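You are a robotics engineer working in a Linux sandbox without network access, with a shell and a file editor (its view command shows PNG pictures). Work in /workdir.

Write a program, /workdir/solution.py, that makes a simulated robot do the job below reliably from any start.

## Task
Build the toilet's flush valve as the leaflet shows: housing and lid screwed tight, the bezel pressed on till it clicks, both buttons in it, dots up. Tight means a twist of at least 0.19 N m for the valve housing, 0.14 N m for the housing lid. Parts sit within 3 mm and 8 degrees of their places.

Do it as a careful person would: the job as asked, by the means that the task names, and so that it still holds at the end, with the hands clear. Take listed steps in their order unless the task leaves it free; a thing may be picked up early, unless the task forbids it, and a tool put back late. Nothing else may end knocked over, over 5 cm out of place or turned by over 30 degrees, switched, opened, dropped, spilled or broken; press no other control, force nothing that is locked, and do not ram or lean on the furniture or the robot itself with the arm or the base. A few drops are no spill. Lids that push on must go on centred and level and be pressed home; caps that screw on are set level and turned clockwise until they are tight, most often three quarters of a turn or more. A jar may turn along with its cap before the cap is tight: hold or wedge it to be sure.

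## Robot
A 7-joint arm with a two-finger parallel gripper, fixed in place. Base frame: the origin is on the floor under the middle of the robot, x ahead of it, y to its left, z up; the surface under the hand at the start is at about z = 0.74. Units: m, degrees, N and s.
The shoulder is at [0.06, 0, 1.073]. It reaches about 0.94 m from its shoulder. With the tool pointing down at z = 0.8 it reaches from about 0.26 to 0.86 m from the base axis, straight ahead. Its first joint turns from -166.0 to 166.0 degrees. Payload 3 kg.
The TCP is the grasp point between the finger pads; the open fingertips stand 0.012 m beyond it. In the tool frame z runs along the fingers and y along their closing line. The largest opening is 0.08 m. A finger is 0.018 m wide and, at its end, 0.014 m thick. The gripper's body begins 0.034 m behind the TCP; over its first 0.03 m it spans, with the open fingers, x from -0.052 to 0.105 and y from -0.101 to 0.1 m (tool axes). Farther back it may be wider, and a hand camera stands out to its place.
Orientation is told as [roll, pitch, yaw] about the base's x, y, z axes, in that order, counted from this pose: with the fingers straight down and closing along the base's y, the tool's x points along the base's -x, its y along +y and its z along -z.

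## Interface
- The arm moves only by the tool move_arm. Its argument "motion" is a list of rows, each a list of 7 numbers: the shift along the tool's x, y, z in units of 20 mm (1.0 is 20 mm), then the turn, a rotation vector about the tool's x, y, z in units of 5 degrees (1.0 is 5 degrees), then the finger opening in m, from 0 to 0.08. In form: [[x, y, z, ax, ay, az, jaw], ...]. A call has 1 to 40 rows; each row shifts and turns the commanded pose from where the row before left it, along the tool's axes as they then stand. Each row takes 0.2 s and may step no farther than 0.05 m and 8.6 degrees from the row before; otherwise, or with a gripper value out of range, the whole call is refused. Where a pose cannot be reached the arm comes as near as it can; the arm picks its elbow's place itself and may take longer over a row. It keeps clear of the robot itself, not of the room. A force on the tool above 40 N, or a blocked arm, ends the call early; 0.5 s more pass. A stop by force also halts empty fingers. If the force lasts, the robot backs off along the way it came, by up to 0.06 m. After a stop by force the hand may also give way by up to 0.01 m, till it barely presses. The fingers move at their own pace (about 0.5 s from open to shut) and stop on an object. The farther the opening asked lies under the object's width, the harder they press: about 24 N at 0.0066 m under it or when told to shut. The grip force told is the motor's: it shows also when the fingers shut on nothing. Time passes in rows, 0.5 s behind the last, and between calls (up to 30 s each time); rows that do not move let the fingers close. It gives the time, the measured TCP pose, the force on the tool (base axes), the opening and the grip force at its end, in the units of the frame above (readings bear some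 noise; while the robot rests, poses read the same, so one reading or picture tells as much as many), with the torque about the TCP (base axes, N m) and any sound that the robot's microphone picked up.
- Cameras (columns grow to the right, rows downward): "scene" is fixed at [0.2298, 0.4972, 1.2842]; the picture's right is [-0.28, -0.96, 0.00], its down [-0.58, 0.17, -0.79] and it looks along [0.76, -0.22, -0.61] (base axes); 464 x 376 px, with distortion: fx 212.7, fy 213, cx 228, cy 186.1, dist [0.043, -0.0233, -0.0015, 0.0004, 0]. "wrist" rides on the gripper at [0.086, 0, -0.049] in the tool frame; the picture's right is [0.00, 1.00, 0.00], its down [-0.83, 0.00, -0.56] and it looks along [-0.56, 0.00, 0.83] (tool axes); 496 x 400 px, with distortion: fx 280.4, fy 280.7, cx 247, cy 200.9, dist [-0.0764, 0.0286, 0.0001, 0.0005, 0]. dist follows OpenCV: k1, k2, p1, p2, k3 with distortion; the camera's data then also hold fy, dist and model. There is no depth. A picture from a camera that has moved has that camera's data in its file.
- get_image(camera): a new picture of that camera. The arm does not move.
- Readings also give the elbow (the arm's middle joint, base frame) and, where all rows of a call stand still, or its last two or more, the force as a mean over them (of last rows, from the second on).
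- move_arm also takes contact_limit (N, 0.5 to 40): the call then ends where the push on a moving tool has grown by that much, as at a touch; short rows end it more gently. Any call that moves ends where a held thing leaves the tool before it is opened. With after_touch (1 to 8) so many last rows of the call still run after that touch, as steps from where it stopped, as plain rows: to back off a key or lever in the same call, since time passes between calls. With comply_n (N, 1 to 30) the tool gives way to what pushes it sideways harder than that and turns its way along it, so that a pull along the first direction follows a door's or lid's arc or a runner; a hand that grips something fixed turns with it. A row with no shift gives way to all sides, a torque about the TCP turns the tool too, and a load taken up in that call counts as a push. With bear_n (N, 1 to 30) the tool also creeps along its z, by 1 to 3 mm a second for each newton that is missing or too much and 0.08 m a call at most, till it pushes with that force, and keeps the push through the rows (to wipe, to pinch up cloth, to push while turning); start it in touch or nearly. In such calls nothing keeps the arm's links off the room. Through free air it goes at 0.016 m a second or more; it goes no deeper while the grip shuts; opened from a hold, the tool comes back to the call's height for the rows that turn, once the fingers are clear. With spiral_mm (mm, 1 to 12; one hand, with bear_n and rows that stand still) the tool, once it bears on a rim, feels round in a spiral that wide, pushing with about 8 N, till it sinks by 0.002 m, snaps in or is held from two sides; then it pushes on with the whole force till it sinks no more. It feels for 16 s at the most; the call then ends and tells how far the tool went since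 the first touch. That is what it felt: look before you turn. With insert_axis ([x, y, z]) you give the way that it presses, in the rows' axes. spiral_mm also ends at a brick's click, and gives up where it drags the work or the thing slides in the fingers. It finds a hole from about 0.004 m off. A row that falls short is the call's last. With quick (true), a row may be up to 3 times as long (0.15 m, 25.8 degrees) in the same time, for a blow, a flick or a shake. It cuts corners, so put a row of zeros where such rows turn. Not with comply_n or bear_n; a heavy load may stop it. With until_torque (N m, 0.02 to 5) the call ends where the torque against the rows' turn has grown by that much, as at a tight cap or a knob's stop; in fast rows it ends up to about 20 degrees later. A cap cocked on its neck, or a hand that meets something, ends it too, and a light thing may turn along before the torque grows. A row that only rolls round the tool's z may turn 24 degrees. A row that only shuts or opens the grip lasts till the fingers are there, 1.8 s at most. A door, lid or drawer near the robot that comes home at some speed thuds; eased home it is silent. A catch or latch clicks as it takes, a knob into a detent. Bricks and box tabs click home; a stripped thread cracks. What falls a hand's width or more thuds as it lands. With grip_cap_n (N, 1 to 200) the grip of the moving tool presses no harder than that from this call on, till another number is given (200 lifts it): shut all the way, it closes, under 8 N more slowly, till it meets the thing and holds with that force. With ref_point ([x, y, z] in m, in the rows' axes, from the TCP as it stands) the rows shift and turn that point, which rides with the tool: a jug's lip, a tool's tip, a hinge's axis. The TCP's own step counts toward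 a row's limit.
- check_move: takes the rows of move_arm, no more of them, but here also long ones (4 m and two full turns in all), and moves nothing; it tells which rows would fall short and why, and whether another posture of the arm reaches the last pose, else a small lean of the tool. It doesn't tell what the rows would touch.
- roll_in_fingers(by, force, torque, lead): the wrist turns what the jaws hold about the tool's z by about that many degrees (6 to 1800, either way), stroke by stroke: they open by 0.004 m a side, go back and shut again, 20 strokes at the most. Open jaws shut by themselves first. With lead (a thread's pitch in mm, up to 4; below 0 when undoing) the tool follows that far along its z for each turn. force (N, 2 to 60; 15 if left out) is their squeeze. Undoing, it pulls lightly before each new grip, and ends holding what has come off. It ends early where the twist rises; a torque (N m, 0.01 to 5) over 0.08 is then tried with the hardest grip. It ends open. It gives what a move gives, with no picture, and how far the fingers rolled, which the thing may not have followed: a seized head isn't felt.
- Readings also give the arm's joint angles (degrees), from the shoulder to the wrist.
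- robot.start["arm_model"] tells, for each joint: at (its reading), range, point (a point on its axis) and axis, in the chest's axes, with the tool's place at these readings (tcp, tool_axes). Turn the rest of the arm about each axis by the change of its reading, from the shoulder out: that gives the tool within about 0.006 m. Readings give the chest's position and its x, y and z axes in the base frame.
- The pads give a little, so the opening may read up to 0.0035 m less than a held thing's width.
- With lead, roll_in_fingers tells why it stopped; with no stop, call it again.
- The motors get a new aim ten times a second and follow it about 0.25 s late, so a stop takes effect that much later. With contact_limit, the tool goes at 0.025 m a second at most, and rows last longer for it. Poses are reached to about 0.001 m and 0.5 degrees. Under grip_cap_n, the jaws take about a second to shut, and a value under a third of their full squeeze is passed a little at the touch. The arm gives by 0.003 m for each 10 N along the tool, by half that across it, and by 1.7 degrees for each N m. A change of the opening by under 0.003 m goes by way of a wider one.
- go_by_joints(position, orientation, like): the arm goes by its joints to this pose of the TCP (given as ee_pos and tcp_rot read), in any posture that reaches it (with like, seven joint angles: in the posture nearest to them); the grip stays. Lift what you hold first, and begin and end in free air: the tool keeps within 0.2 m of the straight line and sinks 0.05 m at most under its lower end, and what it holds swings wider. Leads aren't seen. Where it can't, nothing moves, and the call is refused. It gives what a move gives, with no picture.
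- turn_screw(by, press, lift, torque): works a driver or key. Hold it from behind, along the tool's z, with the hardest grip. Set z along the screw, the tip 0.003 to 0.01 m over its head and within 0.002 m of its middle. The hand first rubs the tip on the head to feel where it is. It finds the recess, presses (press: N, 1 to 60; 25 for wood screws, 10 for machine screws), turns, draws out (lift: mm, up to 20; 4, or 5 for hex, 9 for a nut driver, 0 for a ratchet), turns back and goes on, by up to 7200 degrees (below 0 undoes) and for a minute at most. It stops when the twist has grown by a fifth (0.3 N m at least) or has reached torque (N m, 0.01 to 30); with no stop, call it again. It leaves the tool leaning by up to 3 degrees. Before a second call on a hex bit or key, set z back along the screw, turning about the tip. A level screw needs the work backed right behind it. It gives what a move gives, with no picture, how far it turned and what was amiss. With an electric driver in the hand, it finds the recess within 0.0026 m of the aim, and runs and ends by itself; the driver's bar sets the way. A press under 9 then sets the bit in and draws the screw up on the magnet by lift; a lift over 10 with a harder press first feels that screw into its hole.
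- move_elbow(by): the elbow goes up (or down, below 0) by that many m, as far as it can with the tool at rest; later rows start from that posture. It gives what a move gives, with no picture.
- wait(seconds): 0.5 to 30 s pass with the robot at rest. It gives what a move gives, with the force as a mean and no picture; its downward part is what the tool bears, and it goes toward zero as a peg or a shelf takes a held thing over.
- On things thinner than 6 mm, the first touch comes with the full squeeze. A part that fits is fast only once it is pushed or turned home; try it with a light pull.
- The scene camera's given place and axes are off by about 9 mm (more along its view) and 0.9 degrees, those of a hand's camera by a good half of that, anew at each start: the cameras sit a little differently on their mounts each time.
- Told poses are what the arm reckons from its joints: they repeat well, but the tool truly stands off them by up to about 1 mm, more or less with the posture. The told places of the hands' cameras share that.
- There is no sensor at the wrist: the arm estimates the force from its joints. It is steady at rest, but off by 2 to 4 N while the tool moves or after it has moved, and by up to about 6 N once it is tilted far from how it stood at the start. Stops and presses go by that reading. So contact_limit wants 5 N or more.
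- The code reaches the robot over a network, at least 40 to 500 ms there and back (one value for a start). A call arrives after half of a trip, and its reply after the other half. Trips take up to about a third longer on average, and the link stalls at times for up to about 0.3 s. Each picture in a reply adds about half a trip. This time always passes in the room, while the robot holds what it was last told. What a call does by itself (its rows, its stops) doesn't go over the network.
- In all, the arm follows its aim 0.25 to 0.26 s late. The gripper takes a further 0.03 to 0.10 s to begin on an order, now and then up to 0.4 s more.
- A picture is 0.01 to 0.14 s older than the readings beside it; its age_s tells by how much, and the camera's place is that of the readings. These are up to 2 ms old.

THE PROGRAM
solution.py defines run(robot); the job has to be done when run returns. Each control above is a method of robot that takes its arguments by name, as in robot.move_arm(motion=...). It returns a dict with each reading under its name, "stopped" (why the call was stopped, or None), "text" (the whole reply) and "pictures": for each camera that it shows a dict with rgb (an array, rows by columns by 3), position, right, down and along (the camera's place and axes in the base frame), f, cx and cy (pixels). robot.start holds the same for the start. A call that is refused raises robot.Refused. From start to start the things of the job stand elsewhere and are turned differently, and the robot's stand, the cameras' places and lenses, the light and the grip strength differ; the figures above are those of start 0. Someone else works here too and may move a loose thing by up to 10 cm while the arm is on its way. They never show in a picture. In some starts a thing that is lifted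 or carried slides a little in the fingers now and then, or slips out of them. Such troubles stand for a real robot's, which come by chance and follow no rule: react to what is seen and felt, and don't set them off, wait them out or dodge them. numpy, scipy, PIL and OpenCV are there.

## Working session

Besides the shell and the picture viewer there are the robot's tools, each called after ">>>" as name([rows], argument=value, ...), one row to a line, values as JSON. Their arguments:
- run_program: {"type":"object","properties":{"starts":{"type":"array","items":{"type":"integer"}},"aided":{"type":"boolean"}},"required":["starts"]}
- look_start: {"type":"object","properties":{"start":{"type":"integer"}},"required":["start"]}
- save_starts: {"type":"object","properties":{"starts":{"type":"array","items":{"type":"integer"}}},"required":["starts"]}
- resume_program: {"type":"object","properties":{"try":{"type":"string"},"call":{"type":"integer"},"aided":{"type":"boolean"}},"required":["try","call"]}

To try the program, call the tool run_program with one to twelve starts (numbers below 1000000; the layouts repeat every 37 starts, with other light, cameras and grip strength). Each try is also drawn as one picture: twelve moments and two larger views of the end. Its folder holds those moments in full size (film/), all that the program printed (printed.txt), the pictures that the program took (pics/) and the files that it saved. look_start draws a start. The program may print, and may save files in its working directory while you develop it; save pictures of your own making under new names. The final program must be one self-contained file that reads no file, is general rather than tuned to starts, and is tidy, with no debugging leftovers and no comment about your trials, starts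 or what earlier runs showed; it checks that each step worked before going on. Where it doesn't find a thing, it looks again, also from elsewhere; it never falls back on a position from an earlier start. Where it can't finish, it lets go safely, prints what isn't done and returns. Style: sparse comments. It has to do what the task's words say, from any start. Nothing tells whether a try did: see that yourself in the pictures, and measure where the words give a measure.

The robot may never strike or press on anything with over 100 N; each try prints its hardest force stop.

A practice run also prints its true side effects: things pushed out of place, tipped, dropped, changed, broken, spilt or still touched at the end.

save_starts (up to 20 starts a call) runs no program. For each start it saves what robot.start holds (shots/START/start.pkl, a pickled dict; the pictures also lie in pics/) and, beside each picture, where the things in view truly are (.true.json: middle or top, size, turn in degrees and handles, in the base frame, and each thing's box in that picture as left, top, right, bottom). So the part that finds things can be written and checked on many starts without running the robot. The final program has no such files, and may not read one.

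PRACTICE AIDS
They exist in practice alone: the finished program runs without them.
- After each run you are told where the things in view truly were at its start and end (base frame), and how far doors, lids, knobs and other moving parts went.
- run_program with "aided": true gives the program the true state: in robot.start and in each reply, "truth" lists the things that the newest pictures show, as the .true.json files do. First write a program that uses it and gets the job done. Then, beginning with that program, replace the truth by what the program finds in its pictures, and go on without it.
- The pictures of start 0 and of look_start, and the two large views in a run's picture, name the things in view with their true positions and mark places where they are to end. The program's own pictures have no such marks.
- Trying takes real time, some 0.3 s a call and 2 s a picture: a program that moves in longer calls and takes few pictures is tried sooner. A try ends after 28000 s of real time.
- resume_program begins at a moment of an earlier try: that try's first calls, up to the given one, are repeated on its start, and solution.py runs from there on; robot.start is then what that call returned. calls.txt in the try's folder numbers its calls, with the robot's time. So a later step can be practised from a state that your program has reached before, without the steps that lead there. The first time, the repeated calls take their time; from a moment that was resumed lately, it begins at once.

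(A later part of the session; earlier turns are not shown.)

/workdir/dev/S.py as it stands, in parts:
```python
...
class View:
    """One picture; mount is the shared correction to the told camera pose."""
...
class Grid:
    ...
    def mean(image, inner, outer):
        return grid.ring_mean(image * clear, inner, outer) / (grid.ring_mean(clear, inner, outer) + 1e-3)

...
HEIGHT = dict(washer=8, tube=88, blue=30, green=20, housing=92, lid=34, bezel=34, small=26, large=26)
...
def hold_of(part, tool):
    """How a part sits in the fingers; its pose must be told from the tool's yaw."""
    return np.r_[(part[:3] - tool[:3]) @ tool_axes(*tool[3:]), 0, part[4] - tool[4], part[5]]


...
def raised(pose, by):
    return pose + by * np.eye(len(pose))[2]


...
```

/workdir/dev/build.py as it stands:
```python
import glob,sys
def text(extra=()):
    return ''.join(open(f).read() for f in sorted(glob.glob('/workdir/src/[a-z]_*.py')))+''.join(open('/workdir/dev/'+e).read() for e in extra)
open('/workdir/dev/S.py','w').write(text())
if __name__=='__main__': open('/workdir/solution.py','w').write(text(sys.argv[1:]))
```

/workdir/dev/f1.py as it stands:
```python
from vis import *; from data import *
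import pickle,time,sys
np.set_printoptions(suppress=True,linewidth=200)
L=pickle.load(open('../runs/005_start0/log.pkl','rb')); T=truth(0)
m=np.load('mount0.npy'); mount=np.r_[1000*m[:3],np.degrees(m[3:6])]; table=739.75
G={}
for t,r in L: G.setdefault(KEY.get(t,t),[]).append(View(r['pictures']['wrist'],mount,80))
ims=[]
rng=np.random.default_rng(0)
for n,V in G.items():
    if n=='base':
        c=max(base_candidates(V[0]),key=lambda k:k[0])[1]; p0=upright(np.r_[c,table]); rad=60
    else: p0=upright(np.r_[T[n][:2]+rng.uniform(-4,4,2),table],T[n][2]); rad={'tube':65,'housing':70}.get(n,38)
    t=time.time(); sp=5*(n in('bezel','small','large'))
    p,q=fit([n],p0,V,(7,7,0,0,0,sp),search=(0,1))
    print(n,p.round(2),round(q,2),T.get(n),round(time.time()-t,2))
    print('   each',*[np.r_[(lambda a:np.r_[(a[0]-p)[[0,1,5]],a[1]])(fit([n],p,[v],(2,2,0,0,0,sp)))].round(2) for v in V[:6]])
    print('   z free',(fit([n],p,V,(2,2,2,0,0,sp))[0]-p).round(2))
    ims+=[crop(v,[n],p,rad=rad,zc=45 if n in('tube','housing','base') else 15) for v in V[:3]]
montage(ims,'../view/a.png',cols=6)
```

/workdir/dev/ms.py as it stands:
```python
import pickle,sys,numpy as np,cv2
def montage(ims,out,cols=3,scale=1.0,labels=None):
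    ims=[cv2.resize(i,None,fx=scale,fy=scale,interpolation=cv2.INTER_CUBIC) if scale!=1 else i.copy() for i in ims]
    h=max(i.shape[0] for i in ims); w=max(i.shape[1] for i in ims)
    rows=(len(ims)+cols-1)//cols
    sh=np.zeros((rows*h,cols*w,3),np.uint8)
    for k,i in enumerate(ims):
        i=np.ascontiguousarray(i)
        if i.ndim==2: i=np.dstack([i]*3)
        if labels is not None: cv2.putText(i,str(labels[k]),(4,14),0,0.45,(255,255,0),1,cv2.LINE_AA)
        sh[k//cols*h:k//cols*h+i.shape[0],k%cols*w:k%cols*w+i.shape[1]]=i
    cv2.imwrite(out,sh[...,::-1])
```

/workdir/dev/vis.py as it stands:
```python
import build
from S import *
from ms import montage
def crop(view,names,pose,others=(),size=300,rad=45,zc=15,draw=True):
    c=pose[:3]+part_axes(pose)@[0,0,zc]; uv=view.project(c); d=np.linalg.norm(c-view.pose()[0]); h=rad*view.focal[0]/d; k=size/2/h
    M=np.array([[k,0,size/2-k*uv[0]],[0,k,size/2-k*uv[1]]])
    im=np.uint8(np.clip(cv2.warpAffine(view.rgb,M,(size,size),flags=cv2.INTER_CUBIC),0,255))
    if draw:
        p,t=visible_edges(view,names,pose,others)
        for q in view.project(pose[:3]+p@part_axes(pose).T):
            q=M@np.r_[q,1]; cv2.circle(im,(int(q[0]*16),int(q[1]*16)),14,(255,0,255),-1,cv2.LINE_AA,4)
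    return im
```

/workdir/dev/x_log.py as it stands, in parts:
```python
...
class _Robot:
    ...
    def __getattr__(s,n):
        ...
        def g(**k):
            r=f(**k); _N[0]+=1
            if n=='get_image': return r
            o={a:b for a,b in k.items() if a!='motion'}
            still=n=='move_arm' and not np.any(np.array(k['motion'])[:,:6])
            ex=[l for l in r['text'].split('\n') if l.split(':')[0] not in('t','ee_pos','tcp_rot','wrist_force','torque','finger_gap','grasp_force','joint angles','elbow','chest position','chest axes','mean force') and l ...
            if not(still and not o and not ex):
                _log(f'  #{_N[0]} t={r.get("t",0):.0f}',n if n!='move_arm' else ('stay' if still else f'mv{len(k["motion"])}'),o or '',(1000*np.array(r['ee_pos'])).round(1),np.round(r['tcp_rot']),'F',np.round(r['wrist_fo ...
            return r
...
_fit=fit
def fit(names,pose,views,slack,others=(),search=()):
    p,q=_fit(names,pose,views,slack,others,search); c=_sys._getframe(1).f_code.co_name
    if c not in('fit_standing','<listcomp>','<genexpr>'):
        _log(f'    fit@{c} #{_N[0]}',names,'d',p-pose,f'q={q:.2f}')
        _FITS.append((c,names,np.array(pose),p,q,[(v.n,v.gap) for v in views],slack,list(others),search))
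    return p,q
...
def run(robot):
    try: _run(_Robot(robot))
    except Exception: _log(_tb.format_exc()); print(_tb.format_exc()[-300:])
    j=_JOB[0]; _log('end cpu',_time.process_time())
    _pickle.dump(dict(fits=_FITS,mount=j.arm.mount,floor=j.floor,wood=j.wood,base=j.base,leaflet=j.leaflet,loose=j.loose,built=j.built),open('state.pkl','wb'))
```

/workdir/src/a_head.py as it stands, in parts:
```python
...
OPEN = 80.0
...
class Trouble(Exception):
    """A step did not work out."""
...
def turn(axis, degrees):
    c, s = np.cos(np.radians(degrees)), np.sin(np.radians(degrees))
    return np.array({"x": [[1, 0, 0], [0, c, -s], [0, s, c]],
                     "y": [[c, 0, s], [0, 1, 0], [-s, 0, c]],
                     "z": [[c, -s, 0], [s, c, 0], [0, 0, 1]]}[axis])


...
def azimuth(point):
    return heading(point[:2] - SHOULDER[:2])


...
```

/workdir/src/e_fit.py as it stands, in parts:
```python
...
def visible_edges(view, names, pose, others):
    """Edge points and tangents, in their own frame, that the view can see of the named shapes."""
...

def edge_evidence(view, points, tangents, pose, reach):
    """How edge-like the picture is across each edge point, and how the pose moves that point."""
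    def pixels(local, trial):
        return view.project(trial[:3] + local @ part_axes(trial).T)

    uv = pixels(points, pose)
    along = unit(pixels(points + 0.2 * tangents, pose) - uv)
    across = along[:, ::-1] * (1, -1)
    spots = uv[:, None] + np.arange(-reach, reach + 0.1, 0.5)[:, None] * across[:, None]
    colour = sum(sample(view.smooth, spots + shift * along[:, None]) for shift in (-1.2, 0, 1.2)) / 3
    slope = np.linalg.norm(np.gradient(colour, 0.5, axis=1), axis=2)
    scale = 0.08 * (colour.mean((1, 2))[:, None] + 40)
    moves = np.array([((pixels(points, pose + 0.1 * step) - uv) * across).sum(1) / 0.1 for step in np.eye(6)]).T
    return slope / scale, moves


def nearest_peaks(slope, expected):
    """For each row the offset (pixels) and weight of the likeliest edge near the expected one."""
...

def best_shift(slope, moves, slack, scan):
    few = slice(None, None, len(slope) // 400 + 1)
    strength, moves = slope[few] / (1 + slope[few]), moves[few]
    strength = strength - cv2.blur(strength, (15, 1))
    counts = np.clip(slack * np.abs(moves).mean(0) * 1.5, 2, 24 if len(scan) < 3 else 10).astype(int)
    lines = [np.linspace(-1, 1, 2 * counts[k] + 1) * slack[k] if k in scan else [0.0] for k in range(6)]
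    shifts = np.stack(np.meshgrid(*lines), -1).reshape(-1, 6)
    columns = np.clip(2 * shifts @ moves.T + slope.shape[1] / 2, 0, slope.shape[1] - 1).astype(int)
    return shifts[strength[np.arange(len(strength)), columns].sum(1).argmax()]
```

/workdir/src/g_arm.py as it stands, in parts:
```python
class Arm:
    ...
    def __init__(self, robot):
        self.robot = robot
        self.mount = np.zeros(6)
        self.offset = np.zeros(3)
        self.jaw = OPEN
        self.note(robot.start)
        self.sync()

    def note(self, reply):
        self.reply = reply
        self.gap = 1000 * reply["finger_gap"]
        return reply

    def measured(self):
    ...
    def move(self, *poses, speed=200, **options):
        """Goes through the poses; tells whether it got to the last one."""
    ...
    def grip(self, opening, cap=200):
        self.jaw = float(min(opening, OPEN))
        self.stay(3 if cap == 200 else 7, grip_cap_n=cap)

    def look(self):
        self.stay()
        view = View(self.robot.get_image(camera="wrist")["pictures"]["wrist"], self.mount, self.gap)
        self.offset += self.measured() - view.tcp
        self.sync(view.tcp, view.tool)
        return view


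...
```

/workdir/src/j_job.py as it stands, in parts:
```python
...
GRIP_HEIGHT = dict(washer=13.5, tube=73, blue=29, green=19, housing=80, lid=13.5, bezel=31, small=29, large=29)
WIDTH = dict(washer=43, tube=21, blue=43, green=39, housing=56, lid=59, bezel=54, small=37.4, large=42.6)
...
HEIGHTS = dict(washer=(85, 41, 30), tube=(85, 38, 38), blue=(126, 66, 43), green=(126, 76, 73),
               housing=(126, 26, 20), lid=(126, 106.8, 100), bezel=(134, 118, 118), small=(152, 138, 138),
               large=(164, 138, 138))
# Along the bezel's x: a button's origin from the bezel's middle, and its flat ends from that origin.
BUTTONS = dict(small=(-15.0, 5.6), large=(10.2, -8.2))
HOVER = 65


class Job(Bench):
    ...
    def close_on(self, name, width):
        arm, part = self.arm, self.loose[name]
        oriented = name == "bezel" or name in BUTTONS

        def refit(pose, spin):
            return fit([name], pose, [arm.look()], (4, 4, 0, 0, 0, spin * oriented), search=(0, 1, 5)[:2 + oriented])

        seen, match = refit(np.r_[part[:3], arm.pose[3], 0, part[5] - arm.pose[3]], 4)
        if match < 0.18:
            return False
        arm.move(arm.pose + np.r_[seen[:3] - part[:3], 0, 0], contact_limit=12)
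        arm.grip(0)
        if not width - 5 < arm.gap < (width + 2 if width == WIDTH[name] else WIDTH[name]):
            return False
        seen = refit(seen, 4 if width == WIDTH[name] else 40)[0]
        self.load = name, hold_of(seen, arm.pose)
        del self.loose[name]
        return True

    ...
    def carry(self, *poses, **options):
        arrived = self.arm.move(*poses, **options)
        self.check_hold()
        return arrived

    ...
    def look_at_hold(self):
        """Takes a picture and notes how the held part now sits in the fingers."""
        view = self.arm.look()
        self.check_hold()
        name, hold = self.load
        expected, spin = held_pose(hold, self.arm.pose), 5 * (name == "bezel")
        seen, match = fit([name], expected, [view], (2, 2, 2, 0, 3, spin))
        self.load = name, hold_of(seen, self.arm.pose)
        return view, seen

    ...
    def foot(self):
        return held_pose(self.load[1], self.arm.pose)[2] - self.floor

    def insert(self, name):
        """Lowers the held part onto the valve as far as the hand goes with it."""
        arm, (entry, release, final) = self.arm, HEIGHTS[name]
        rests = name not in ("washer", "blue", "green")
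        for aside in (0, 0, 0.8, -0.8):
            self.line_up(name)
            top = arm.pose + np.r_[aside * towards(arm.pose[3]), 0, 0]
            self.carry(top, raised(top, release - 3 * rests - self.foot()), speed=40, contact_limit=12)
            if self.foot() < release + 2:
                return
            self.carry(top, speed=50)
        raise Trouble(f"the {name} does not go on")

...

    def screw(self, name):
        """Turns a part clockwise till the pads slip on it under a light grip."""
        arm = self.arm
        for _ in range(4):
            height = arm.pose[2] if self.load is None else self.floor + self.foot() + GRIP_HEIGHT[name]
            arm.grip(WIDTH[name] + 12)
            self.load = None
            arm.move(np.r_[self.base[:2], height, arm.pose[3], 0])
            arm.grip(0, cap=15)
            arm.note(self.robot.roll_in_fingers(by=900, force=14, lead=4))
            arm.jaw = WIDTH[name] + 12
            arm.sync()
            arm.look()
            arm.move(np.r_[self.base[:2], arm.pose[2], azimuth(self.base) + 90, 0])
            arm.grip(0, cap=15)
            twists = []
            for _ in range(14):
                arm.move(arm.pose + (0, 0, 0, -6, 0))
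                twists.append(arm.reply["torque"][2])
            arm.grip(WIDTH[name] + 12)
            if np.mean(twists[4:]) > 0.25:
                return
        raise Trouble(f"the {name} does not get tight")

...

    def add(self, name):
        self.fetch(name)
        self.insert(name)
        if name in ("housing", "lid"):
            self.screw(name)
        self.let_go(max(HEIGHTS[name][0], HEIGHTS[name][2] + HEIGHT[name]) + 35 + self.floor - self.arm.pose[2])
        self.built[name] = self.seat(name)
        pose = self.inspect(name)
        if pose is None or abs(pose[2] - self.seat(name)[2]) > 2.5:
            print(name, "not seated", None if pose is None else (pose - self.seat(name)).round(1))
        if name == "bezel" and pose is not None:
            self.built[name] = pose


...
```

```bash
cd /workdir/runs/012_start3; awk '/> insert bezel/,0' log.txt | cut -c1-230 | head -24; awk '/> screw lid/,/> inspect lid/' log.txt | grep -o "Tz [-0-9.]*" | tr '\n' ' '; grep roll log.txt | cut -c1-420
```

```text
> insert bezel 
  #274 t=529 mv32  [598.4  99.6 914.3] [ -0.  -1. 164.] F [ 1. -0.  0.] Tz -0.01 gap 52.9 40.8 joints allow a turn about the tool's z of: [280.0, -90.0]
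  #275 t=530 stay  [598.7 100.  914.5] [ -0.  -1. 164.] F [ 1. -1.  1.] Tz -0.02 gap 52.9 41.4 joints allow a turn about the tool's z of: [280.0, -90.0]
    fit@look_at_hold #276 ['bezel'] d [ 0.22 -0.11  0.05 -0.    0.35 -0.14] q=0.39
    fit@line_up #276 ['base'] d [-0.36 -0.06  0.   -0.    0.   -0.  ] q=0.40
  #277 t=531 mv1  [598.8 100.1 915.8] [ -0.  -1. 164.] F [ 1. -0.  1.] Tz 0.02 gap 52.9 41.0 joints allow a turn about the tool's z of: [280.0, -90.0]
  #278 t=532 stay  [598.8 100.2 915.7] [ -0.  -1. 164.] F [ 1. -1.  1.] Tz 0.01 gap 52.9 41.3 joints allow a turn about the tool's z of: [280.0, -90.0]
    fit@look_at_hold #279 ['bezel'] d [ 0.01 -0.01 -0.    0.   -0.   -0.  ] q=0.40
    fit@line_up #279 ['base'] d [-0.58  0.25  0.   -0.    0.   -0.  ] q=0.39
  #280 t=533 mv1  [598.9  99.9 915.7] [ -0.  -1. 164.] F [ 1. -0.  1.] Tz 0.05 gap 52.9 40.8 joints allow a turn about the tool's z of: [280.0, -90.0]
  #281 t=536 mv5 {'contact_limit': 12} [599.3  99.6 892.3] [  0.  -0. 164.] F [1. 0. 1.] Tz 0.11 gap 52.9 40.8 joints allow a turn about the tool's z of: [280.0, -90.0] | heard: snap | stopped in row 5: the force on the tool chang
  #282 t=537 mv3  [598.8  99.6 914.8] [ -0.  -0. 164.] F [ 2. -0.  0.] Tz -0.01 gap 52.9 40.7 joints allow a turn about the tool's z of: [280.0, -90.0] | heard: pop
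  #283 t=538 mv3  [598.7  99.7 914.6] [ -0.  -1. 164.] F [ 1. -0.  0.] Tz 0.01 gap 52.9 40.9 joints allow a turn about the tool's z of: [280.0, -90.0]
  #284 t=539 stay  [598.7  99.7 914.6] [ -0.  -1. 164.] F [ 2. -0.  0.] Tz 0.0 gap 52.9 41.2 joints allow a turn about the tool's z of: [280.0, -90.0]
    fit@look_at_hold #285 ['bezel'] d [ 0.    0.01 -0.01 -0.    0.11 -0.11] q=0.40
    fit@line_up #285 ['base'] d [-0.38 -0.12  0.   -0.    0.   -0.  ] q=0.41
  #286 t=540 mv1  [600.  100.1 915. ] [  0.  -1. 164.] F [2. 0. 1.] Tz 0.04 gap 52.9 40.9 joints allow a turn about the tool's z of: [280.0, -90.0]
  #287 t=541 stay  [599.9 100.2 915.1] [  0.  -1. 164.] F [ 1. -0.  2.] Tz 0.01 gap 52.9 41.1 joints allow a turn about the tool's z of: [280.0, -90.0]
    fit@look_at_hold #288 ['bezel'] d [-0.03 -0.03 -0.01  0.    0.01  0.01] q=0.39
    fit@line_up #288 ['base'] d [-0.27 -0.2   0.   -0.    0.   -0.  ] q=0.40
  #289 t=543 mv1  [598.9  99.7 916.1] [ -0.  -0. 164.] F [1. 0. 3.] Tz 0.02 gap 52.9 41.2 joints allow a turn about the tool's z of: [280.0, -90.0]
  #290 t=544 stay  [599.   99.8 915.9] [ -0.  -1. 165.] F [ 1. -0.  2.] Tz 0.01 gap 52.9 40.7 joints allow a turn about the tool's z of: [280.0, -90.0]
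    fit@look_at_hold #291 ['bezel'] d [ 0.07  0.01  0.03  0.   -0.   -0.01] q=0.40
    fit@line_up #291 ['base'] d [-0.37 -0.05  0.   -0.    0.   -0.  ] q=0.39
Tz -0.07 Tz -0.1 Tz -0.09 Tz -0.15 Tz -0.13 Tz -0.05 Tz -0.03 Tz 0.22 Tz 0.02 Tz 0.09 Tz 0.47 Tz 0.35 Tz 0.17 Tz 0.45 Tz 0.34 Tz 0.24 Tz 0.19 Tz 0.49 Tz 0.39 Tz 0.31 Tz 0.29 Tz 0.11 Tz 0.1 Tz -0.06   #181 t=331 roll_in_fingers {'by': 900, 'force': 14, 'lead': 4} [599.4 100.2 841.9] [  0.   0. 116.] F [2. 0. 1.] Tz -0.04 gap 70.7 0.0 fingers rolled: 580.0 | strokes: 8 | stopped: it turns too hard, or the strokes slip, at about 1.23 N m
  #233 t=470 roll_in_fingers {'by': 900, 'force': 14, 'lead': 4} [600.6  98.9 854.1] [  0.   0. 133.] F [2. 1. 2.] Tz -0.15 gap 73.1 0.0 fingers rolled: 775.0 | strokes: 9 | stopped: it turns too hard, or the strokes slip, at about 0.90 N m
```

```bash
cd /workdir; python3 - <<'E'
s=open('src/e_fit.py').read()
s=s.replace("def edge_evidence(view, points, tangents, pose, reach):","def edge_evidence(view, points, tangents, pose, steps, reach):")
s=s.replace("and how the pose moves that point.","and how each step moves that point.")
s=s.replace("for step in np.eye(6)]).T","for step in steps]).T")
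a=s.index("def fit("); b=s.index("def best_shift")
s=s[:a]+'''def fit(names, pose, views, slack, others=(), search=(), pivot=0.0):
    """Lays the shapes' edges on those in the pictures; returns the pose and the share of edges matched.

    slack is how far the pose may be off (along and across its yaw, up, and in its three angles, the
    tilt being about the height pivot), and search lists which of these to scan over that range first.
    """
    pose, slack, steps, total = np.array(pose, float), np.array(slack) + 1e-4, np.eye(6), np.zeros(6)
    steps[:3, :3] = turn("z", pose[3]).T
    steps[4, :3] = -np.radians(pivot) * turn("z", pose[3]) @ turn("y", pose[4])[:, 0]
    for scan in [search] * bool(search) + [()] * 3:
        edges = [(view, *visible_edges(view, names, pose + total @ steps, others)) for view in views]
        found = [edge_evidence(*edge, pose + total @ steps, steps, 40 if scan else 5)
                 for edge in edges if len(edge[1]) > 15]
        if not found:
            return pose, 0.0
        slope, moves = (np.concatenate(column) for column in zip(*found))
        change = best_shift(slope, moves, slack, scan) if scan else np.zeros(6)
        for _ in range(0 if scan else 4):
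            offset, weight = nearest_peaks(slope, moves @ change)
            weight = weight / (1 + ((offset - moves @ change) / 0.7) ** 2) ** 2
            change = np.linalg.solve(moves.T * weight @ moves + np.diag(slack ** -2),
                                     moves.T * weight @ offset - total / slack ** 2)
        total += change
    return pose + total @ steps, float(weight.mean())


'''+s[b:]
open('src/e_fit.py','w').write(s)

s=open('src/g_arm.py').read()
s=s.replace("""        self.jaw = OPEN
""","""        self.jaw = OPEN
        self.heard = []
""",1)
s=s.replace("""        self.gap = 1000 * reply["finger_gap"]
""","""        self.gap = 1000 * reply["finger_gap"]
        self.heard += [line for line in reply.get("text", "").splitlines() if line.startswith("heard")]
""")
open('src/g_arm.py','w').write(s)

s=open('src/j_job.py').read()
s=s.replace("""bezel=(134, 118, 118), small=(152, 138, 138),
               large=(164, 138, 138))""","""bezel=(134, 120, 120), small=(154, 140, 140),
               large=(166, 140, 140))""")
s=s.replace("HOVER = 65","HOVER = 65\nPITCH, SCREW_GRIP, TIGHT = 4.0, 22, 0.27")
s=s.replace("""        seen = refit(seen, 4 if width == WIDTH[name] else 40)[0]
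        self.load = name, hold_of(seen, arm.pose)
        del self.loose[name]
""","""        if width != WIDTH[name]:
            seen = refit(seen, 40)[0]
        self.load = name, hold_of(seen, arm.pose)
        del self.loose[name]
        self.look_at_hold()
""")
s=s.replace("""        seen, match = fit([name], expected, [view], (2, 2, 2, 0, 3, spin))
""","""        seen, match = fit([name], expected, [view], (2, 1, 2, 0, 3, spin), pivot=GRIP_HEIGHT[name])
        other, better = fit([name], expected, [view], (4, 1, 5, 0, 8, spin), (), (0, 2, 4), GRIP_HEIGHT[name])
        if better > match + 0.04:
            seen = other
""")
a=s.index("    def screw("); b=s.index("    def add(")
s=s[:a]+'''    def screw(self, name):
        """Turns a part clockwise, stroke by stroke, till the pads slip on it under a measured grip."""
        arm, lowest = self.arm, self.floor + HEIGHTS[name][2] + GRIP_HEIGHT[name]
        height, self.load = self.floor + self.foot() + GRIP_HEIGHT[name], None

        def twist(by, **options):
            arm.move(np.r_[arm.pose[:2], max(arm.pose[2] - PITCH * by / 360, lowest), arm.pose[3] - by, 0], **options)
            return arm.reply["torque"][2]

        for _ in range(7):
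            arm.grip(WIDTH[name] + 12)
            arm.look()
            arm.move(*(np.r_[self.base[:2], height, yaw, 0] for yaw in (arm.pose[3], azimuth(self.base) + 185)))
            arm.grip(0, cap=SCREW_GRIP)
            twist(210, until_torque=0.3)
            twists = [twist(7) for _ in range(10)]
            height = arm.pose[2]
            if np.mean(twists[2:]) > TIGHT:
                return
        raise Trouble(f"the {name} does not get tight")

'''+s[b:]
s=s.replace("""            self.carry(top, raised(top, release - 3 * rests - self.foot()), speed=40, contact_limit=12)
            if self.foot() < release + 2:
""","""            arm.heard.clear()
            self.carry(top, raised(top, release - 3 * rests - self.foot()), speed=40, contact_limit=12)
            if name == "bezel" and not arm.heard:
                self.carry(raised(arm.pose, release - 7 - self.foot()), speed=20, contact_limit=25)
            if self.foot() < release + 2 and (name != "bezel" or arm.heard):
""")
open('src/j_job.py','w').write(s)
s=open('dev/x_log.py').read()
s=s.replace("others=(),search=()):","others=(),search=(),pivot=0.0):").replace("slack,others,search); c=","slack,others,search,pivot); c=").replace("list(others),search))","list(others),search,pivot))")
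s=s.replace("'mean force')","'mean force',\"joints allow a turn about the tool's z of\")")
s=s.replace("print(_tb.format_exc()[-300:])","print(_tb.format_exc().splitlines()[-1])")
open('dev/x_log.py','w').write(s)
E
cd dev; python3 build.py x_log.py; python3 f1.py | grep -v each | head -8; grep "end cpu" ../runs/012_start3/log.txt
```

```text
base [648.96 149.92 739.75   0.    -0.     0.  ] 0.57 None 0.36
   z free [ 0.05  0.   -0.33 -0.   -0.   -0.  ]
washer [582.62  14.12 739.75   0.    -0.     7.  ] 0.45 [584.  14.   7.] 0.04
   z free [-0.03  0.    0.12  0.   -0.    0.  ]
tube [ 635.98  313.25  739.75    0.     -0.   -166.  ] 0.57 [ 637.  313. -166.] 0.07
   z free [-0.    0.   -0.09  0.   -0.    0.  ]
blue [ 545.37  518.5   739.75    0.     -0.   -157.  ] 0.62 [ 546.  519. -157.] 0.04
   z free [-0.01 -0.    0.02  0.   -0.    0.  ]
end cpu 49.323539111
```

>>> run_program(starts=[0,3,6,15,23,29])

```text
start 0: the program ran to its end; ended at 587 s after 419 calls; force stops 0; side effects: none; picture: runs/013_start0/film.png
truly, at the start (base frame, m): seal washer middle [0.584, 0.014, 0.744], turned 7.0 degrees; overflow tube middle [0.637, 0.313, 0.784], turned -166.0 degrees; blue float middle [0.546, 0.519, 0.755], turned -157.0 degrees; green float middle [0.557, 0.272, 0.75], turned -138.0 degrees; large flush button middle [0.777, -0.094, 0.753], turned -15.0 degrees; small flush button middle [0.639, 0.376, 0.753], turned -132.0 degrees; valve housing middle [0.778, -0.008, 0.786], turned 154.0 degrees; housing lid middle [0.783, 0.217, 0.757], turned 145.0 degrees; button bezel middle [0.775, 0.363, 0.757], turned 35.0 degrees
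truly, at the end (base frame, m): seal washer middle [0.65, 0.15, 0.774], turned 10.0 degrees; blue float middle [0.65, 0.15, 0.798], turned -160.0 degrees; green float middle [0.649, 0.15, 0.823], turned -142.0 degrees; large flush button middle [0.65, 0.14, 0.892], turned -87.0 degrees; small flush button middle [0.65, 0.165, 0.892], turned -90.0 degrees; valve housing middle [0.65, 0.15, 0.806], turned -31.0 degrees; housing lid middle [0.65, 0.15, 0.857], turned 142.0 degrees; button bezel middle [0.65, 0.15, 0.878], turned -90.0 degrees; leaflet middle [0.956, 0.18, 0.873], turned -96.0 degrees

start 3: the program ran to its end; ended at 631 s after 442 calls; force stops 0; side effects: none; picture: runs/013_start3/film.png
truly, at the start (base frame, m): seal washer middle [0.725, 0.175, 0.744], turned 167.0 degrees; overflow tube middle [0.674, 0.271, 0.784], turned 20.0 degrees; blue float middle [0.512, 0.252, 0.755], turned 67.0 degrees; green float middle [0.618, -0.144, 0.75], turned -101.0 degrees; large flush button middle [0.717, -0.034, 0.753], turned 72.0 degrees; small flush button middle [0.507, 0.416, 0.753], turned 48.0 degrees; valve housing middle [0.473, 0.097, 0.786], turned -161.0 degrees; housing lid middle [0.779, -0.194, 0.757], turned 167.0 degrees; button bezel middle [0.752, 0.332, 0.757], turned 112.0 degrees
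truly, at the end (base frame, m): seal washer middle [0.6, 0.1, 0.774], turned 142.0 degrees; blue float middle [0.6, 0.1, 0.798], turned 69.0 degrees; large flush button middle [0.6, 0.091, 0.892], turned -90.0 degrees; small flush button middle [0.6, 0.115, 0.892], turned -89.0 degrees; valve housing middle [0.6, 0.1, 0.806], turned 16.0 degrees; housing lid middle [0.6, 0.1, 0.857], turned 162.0 degrees; button bezel middle [0.6, 0.1, 0.878], turned -90.0 degrees; leaflet middle [0.926, 0.105, 0.873], turned -87.0 degrees

start 6: the program ran to its end; ended at 659 s after 460 calls; force stops 0; side effects: fv large is still touched; picture: runs/013_start6/film.png
truly, at the start (base frame, m): seal washer middle [0.659, 0.432, 0.744], turned -17.0 degrees; overflow tube middle [0.81, -0.027, 0.784], turned -87.0 degrees; blue float middle [0.601, 0.252, 0.755], turned 31.0 degrees; green float middle [0.627, 0.089, 0.75], turned 38.0 degrees; large flush button middle [0.836, -0.111, 0.753], turned 148.0 degrees; small flush button middle [0.539, 0.35, 0.753], turned -76.0 degrees; valve housing middle [0.796, 0.46, 0.786], turned 48.0 degrees; housing lid middle [0.741, -0.208, 0.757], turned 112.0 degrees; button bezel middle [0.729, 0.246, 0.757], turned 49.0 degrees
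truly, at the end (base frame, m): seal washer middle [0.751, 0.1, 0.774], turned -5.0 degrees; blue float middle [0.75, 0.1, 0.798], turned 34.0 degrees; large flush button middle [0.749, 0.095, 0.929], turned -90.0 degrees; small flush button middle [0.75, 0.115, 0.892], turned -90.0 degrees; valve housing middle [0.75, 0.1, 0.806], turned -135.0 degrees; housing lid middle [0.75, 0.1, 0.857], turned 107.0 degrees; button bezel middle [0.75, 0.1, 0.878], turned -90.0 degrees; leaflet middle [1.044, 0.05, 0.873], turned -88.0 degrees
<run_path>.Trouble: the large does not go on

start 15: the program ran to its end; ended at 690 s after 490 calls; force stops 0; side effects: none; picture: runs/013_start15/film.png
truly, at the start (base frame, m): seal washer middle [0.61, 0.576, 0.744], turned 126.0 degrees; overflow tube middle [0.521, 0.497, 0.784], turned -113.0 degrees; blue float middle [0.327, 0.491, 0.755], turned -161.0 degrees; green float middle [0.58, 0.277, 0.75], turned 72.0 degrees; large flush button middle [0.624, 0.41, 0.753], turned -105.0 degrees; small flush button middle [0.454, 0.731, 0.753], turned 0.0 degrees; valve housing middle [0.327, 0.835, 0.786], turned -170.0 degrees; housing lid middle [0.46, 0.41, 0.757], turned -173.0 degrees; button bezel middle [0.211, 0.539, 0.757], turned 79.0 degrees
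truly, at the end (base frame, m): seal washer middle [0.425, 0.566, 0.774], turned 156.0 degrees; blue float middle [0.424, 0.565, 0.798], turned -166.0 degrees; large flush button middle [0.432, 0.558, 0.892], turned -45.0 degrees; small flush button middle [0.414, 0.577, 0.892], turned -46.0 degrees; valve housing middle [0.424, 0.566, 0.806], turned 5.0 degrees; housing lid middle [0.424, 0.566, 0.857], turned -171.0 degrees; button bezel middle [0.424, 0.566, 0.878], turned -45.0 degrees; leaflet middle [0.575, 0.838, 0.873], turned -48.0 degrees

start 23: the program ran to its end; ended at 576 s after 441 calls; force stops 0; side effects: fv small is still touched; picture: runs/013_start23/film.png
truly, at the start (base frame, m): seal washer middle [0.468, 0.235, 0.744], turned 171.0 degrees; overflow tube middle [0.58, -0.14, 0.784], turned 126.0 degrees; blue float middle [0.623, 0.327, 0.755], turned 124.0 degrees; green float middle [0.672, -0.148, 0.75], turned -20.0 degrees; large flush button middle [0.463, 0.158, 0.753], turned -7.0 degrees; small flush button middle [0.567, 0.521, 0.753], turned -37.0 degrees; valve housing middle [0.595, 0.604, 0.786], turned 44.0 degrees; housing lid middle [0.622, 0.025, 0.757], turned 159.0 degrees; button bezel middle [0.832, 0.425, 0.757], turned -39.0 degrees
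truly, at the end (base frame, m): seal washer middle [0.6, 0.2, 0.774], turned -176.0 degrees; blue float middle [0.6, 0.2, 0.798], turned 124.0 degrees; green float middle [0.6, 0.199, 0.823], turned -17.0 degrees; large flush button middle [0.463, 0.158, 0.753], turned -7.0 degrees; small flush button middle [0.6, 0.21, 0.919], turned -91.0 degrees; valve housing middle [0.6, 0.2, 0.806], turned -138.0 degrees; housing lid middle [0.6, 0.2, 0.857], turned 156.0 degrees; button bezel middle [0.6, 0.2, 0.878], turned -90.0 degrees; leaflet middle [0.912, 0.14, 0.873], turned -94.0 degrees
<run_path>.Trouble: the small does not go on

start 29: the program ran to its end; ended at 772 s after 504 calls; force stops 0; side effects: fv large is still touched; picture: runs/013_start29/film.png
truly, at the start (base frame, m): seal washer middle [0.489, 0.056, 0.744], turned 104.0 degrees; overflow tube middle [0.436, 0.238, 0.784], turned -22.0 degrees; blue float middle [0.473, 0.386, 0.755], turned -152.0 degrees; green float middle [0.7, -0.035, 0.75], turned 89.0 degrees; large flush button middle [0.626, -0.025, 0.753], turned 65.0 degrees; small flush button middle [0.704, 0.608, 0.753], turned 179.0 degrees; valve housing middle [0.677, 0.479, 0.786], turned -168.0 degrees; housing lid middle [0.463, -0.078, 0.757], turned -82.0 degrees; button bezel middle [0.682, 0.307, 0.757], turned 134.0 degrees
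truly, at the end (base frame, m): seal washer middle [0.6, 0.15, 0.774], turned 109.0 degrees; blue float middle [0.599, 0.15, 0.798], turned -154.0 degrees; green float middle [0.599, 0.15, 0.823], turned 95.0 degrees; large flush button middle [0.599, 0.144, 0.931], turned -91.0 degrees; small flush button middle [0.6, 0.165, 0.892], turned -91.0 degrees; valve housing middle [0.6, 0.15, 0.806], turned 10.0 degrees; housing lid middle [0.6, 0.15, 0.857], turned -85.0 degrees; button bezel middle [0.6, 0.15, 0.878], turned -90.0 degrees; leaflet middle [0.92, 0.258, 0.873], turned -98.0 degrees
<run_path>.Trouble: the large does not go on
```

```bash
cd /workdir/runs; for s in 6:large 23:small 29:large; do echo == $s; awk "/> add ${s#*:}/,0" 013_start${s%:*}/log.txt | grep -v "^  #" | cut -c1-130 | head -14; done; cat > ../dev/fits.py <<'E'
from vis import *; from data import *
import pickle,sys
np.set_printoptions(suppress=True,linewidth=200,precision=2)
def load(run):
    run=run if '/' in run else '/workdir/runs/'+run
    st=pickle.load(open(run+'/state.pkl','rb')); files=sorted(glob.glob(run+'/pics/*_wrist.png'))
    by={int(os.path.basename(f).split('_')[0]):f for f in files}
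    def view(n,gap=80):
        v=View(pic(by[n]),st['mount'],gap); v.n=n; return v
    st['view']=view; st['by']=by; return st
def show(run,sel,out='../view/a.png',cols=6,size=300,rad=45):
    st=load(run); ims=[]; lab=[]
    for c,names,p0,p,q,vs,slack,others,search,*_ in st['fits']:
        if sel(c,names[0],vs[0][0] if vs else 0):
            for n,g in vs: ims.append(crop(st['view'](n,g),names,p,others,size,rad,HEIGHT.get(names[0],30)/2)); lab.append(f'{n} {c[:7]} {names[0]} {q:.2f}')
    return ims,lab
E
cd ../dev; python3 -c "
from fits import *
I=[];L=[]
for r,n in (('013_start6','large'),('013_start23','small'),('013_start29','large')):
    i,l=show(r,lambda c,a,k:a==n); k=[0,1,3,5]; I+=[i[j] for j in k]; L+=[l[j] for j in k]
    i,l=show(r,lambda c,a,k:a=='bezel' and c=='line_up'); I+=i[-2:]; L+=l[-2:]
montage(I,'../view/a.png',cols=6,labels=L)
" && echo drawn
```

```text
== 6:large
> add large 
> pick large 
> notice 
    noticed large[ 835.3 -111.1  147.7]
    fit@refit #409 ['large'] d [ 0.26 -0.18  0.   -0.   -0.   -0.23] q=0.39
    fit@look_at_hold #413 ['large'] d [ 0.12 -0.39  0.59 -0.    0.11 -0.  ] q=0.44
    fit@look_at_hold #413 ['large'] d [-4.23  2.37 -1.49 -0.   -1.88 -0.  ] q=0.48
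> insert large 
    fit@look_at_hold #418 ['large'] d [ 0.18  0.29  0.45  0.   -0.53  0.  ] q=0.55
    fit@look_at_hold #418 ['large'] d [ 0.19  0.32  0.48  0.   -0.54  0.  ] q=0.55
    fit@line_up #418 ['bezel'] d [ 0.02  0.05 -0.    0.   -0.    0.  ] q=0.39
    fit@look_at_hold #424 ['large'] d [-0.09  0.12  0.16  0.    0.01  0.  ] q=0.42
    fit@look_at_hold #424 ['large'] d [0.11 0.23 0.21 0.   0.17 0.  ] q=0.41
    fit@line_up #424 ['bezel'] d [ 0.06  0.31  0.   -0.   -0.   -0.  ] q=0.41
== 23:small
> add small 
> pick small 
> notice 
    noticed small[566.2 521.3 323.1]
    fit@refit #388 ['small'] d [ 0.04 -0.39  0.    0.   -0.    0.14] q=0.36
    fit@look_at_hold #392 ['small'] d [-0.98  0.36  0.35 -0.   -2.69 -0.  ] q=0.45
    fit@look_at_hold #392 ['small'] d [-4.54  3.08 -1.79 -0.   -4.61 -0.  ] q=0.49
> insert small 
    fit@look_at_hold #396 ['small'] d [ 0.06  0.35 -0.29 -0.    0.17 -0.  ] q=0.49
    fit@look_at_hold #396 ['small'] d [ 0.06  0.4  -0.35 -0.    0.2  -0.  ] q=0.48
    fit@line_up #396 ['bezel'] d [ 0.04 -0.3  -0.    0.   -0.    0.  ] q=0.39
    fit@look_at_hold #399 ['small'] d [ 0.04  0.16 -0.13 -0.    0.   -0.  ] q=0.46
    fit@look_at_hold #399 ['small'] d [ 0.04  0.17 -0.14 -0.    0.02 -0.  ] q=0.46
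    fit@line_up #399 ['bezel'] d [ 0.16  0.05 -0.    0.   -0.    0.  ] q=0.41
== 29:large
> add large 
> pick large 
> notice 
    noticed large[625.8 -23.7  65.1]
    fit@refit #463 ['large'] d [ 0.11  0.07 -0.    0.   -0.    1.1 ] q=0.35
    fit@look_at_hold #467 ['large'] d [ 0.51  0.21  0.15 -0.   -0.48 -0.  ] q=0.40
    fit@look_at_hold #467 ['large'] d [ 0.73  0.61  0.47 -0.   -1.79 -0.  ] q=0.42
> insert large 
    fit@look_at_hold #471 ['large'] d [ 0.01  0.18  0.42 -0.   -0.94 -0.  ] q=0.41
    fit@look_at_hold #471 ['large'] d [-0.04 -3.23 -0.93 -0.   -1.94 -0.  ] q=0.47
    fit@line_up #471 ['bezel'] d [ 0.24  0.04 -0.    0.    0.    0.  ] q=0.36
    fit@look_at_hold #474 ['large'] d [ 0.06  0.01  0.01 -0.   -0.01 -0.  ] q=0.42
    fit@look_at_hold #474 ['large'] d [ 0.06  0.01  0.01 -0.   -0.01 -0.  ] q=0.42
    fit@line_up #474 ['bezel'] d [ 0.28  0.21 -0.    0.    0.    0.  ] q=0.32Traceback (most recent call last):
  File "<string>", line 5, in <module>
    i,l=show(r,lambda c,a,k:a==n); k=[0,1,3,5]; I+=[i[j] for j in k]; L+=[l[j] for j in k]
        ~~~~^^^^^^^^^^^^^^^^^^^^^
  File "/workdir/dev/fits.py", line 15, in show
    for n,g in vs: ims.append(crop(st['view'](n,g),names,p,others,size,rad,HEIGHT.get(names[0],30)/2)); lab.append(f'{n} {c[:7]} {names[0]} {q:.2f}')
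                                   ~~~~~~~~~~^^^^^
  File "/workdir/dev/fits.py", line 9, in view
    v=View(pic(by[n]),st['mount'],gap); v.n=n; return v
               ~~^^^
KeyError: 409
```

```bash
cd /workdir/dev; ls ../runs/013_start6/pics | grep png | tr '\n' ' ' | cut -c1-900; echo; ls ../runs/013_start6/pics | grep -c png; grep -c get_image ../runs/013_start6/calls.txt; head -8 ../runs/013_start6/calls.txt | cut -c1-150
```

```text
000_scene.png 000_wrist.png 002_wrist.png 007_wrist.png 011_wrist.png 014_wrist.png 018_wrist.png 021_wrist.png 025_wrist.png 029_wrist.png 033_wrist.png 036_wrist.png 041_wrist.png 045_wrist.png 049_wrist.png 052_wrist.png 058_wrist.png 063_wrist.png 067_wrist.png 072_wrist.png 076_wrist.png 079_wrist.png 082_wrist.png 091_wrist.png 094_wrist.png 099_wrist.png 104_wrist.png 108_wrist.png 113_wrist.png 116_wrist.png 119_wrist.png 122_wrist.png 130_wrist.png 134_wrist.png 139_wrist.png 143_wrist.png 148_wrist.png 152_wrist.png 155_wrist.png 163_wrist.png 166_wrist.png 171_wrist.png 175_wrist.png 180_wrist.png 184_wrist.png 187_wrist.png 190_wrist.png 194_wrist.png 201_wrist.png 205_wrist.png 209_wrist.png 213_wrist.png 218_wrist.png 222_wrist.png 230_wrist.png 234_wrist.png 238_wrist.png 243_wrist.png 246_wrist.png 251_wrist.png 269_wrist.png 288_wrist.png 292_wrist.png 296_wrist.png 300_

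104
102
1 1.3 s move_arm
2 1.5 s get_image
3 2.5 s move_arm
4 5.5 s move_arm
5 6.3 s move_arm
6 6.5 s get_image
7 9.6 s move_arm
8 10.6 s move_arm
```

```bash
cd /workdir/dev; python3 - <<'E'
s=open('fits.py').read()
s=s.replace("    by={int(os.path.basename(f).split('_')[0]):f for f in files}\n","    files=sorted(files,key=lambda f:int(os.path.basename(f).split('_')[0]))[1:]\n    by=dict(zip([int(l.split()[0]) for l in open(run+'/calls.txt') if 'get_image' in l],files))\n").replace("import pickle,sys","import pickle,sys,os")
open('fits.py','w').write(s)
E
python3 -c "
from fits import *
I=[];L=[]
for r,n in (('013_start6','large'),('013_start23','small'),('013_start29','large')):
    i,l=show(r,lambda c,a,k:a==n,rad=40); k=[0,1,2,4]; I+=[i[j] for j in k]; L+=[l[j] for j in k]
    i,l=show(r,lambda c,a,k:a=='bezel' and c=='line_up'); I+=i[-1:]; L+=l[-1:]
montage(I,'../view/a.png',cols=5,labels=L)
" && echo drawn
```

```text
drawn
```

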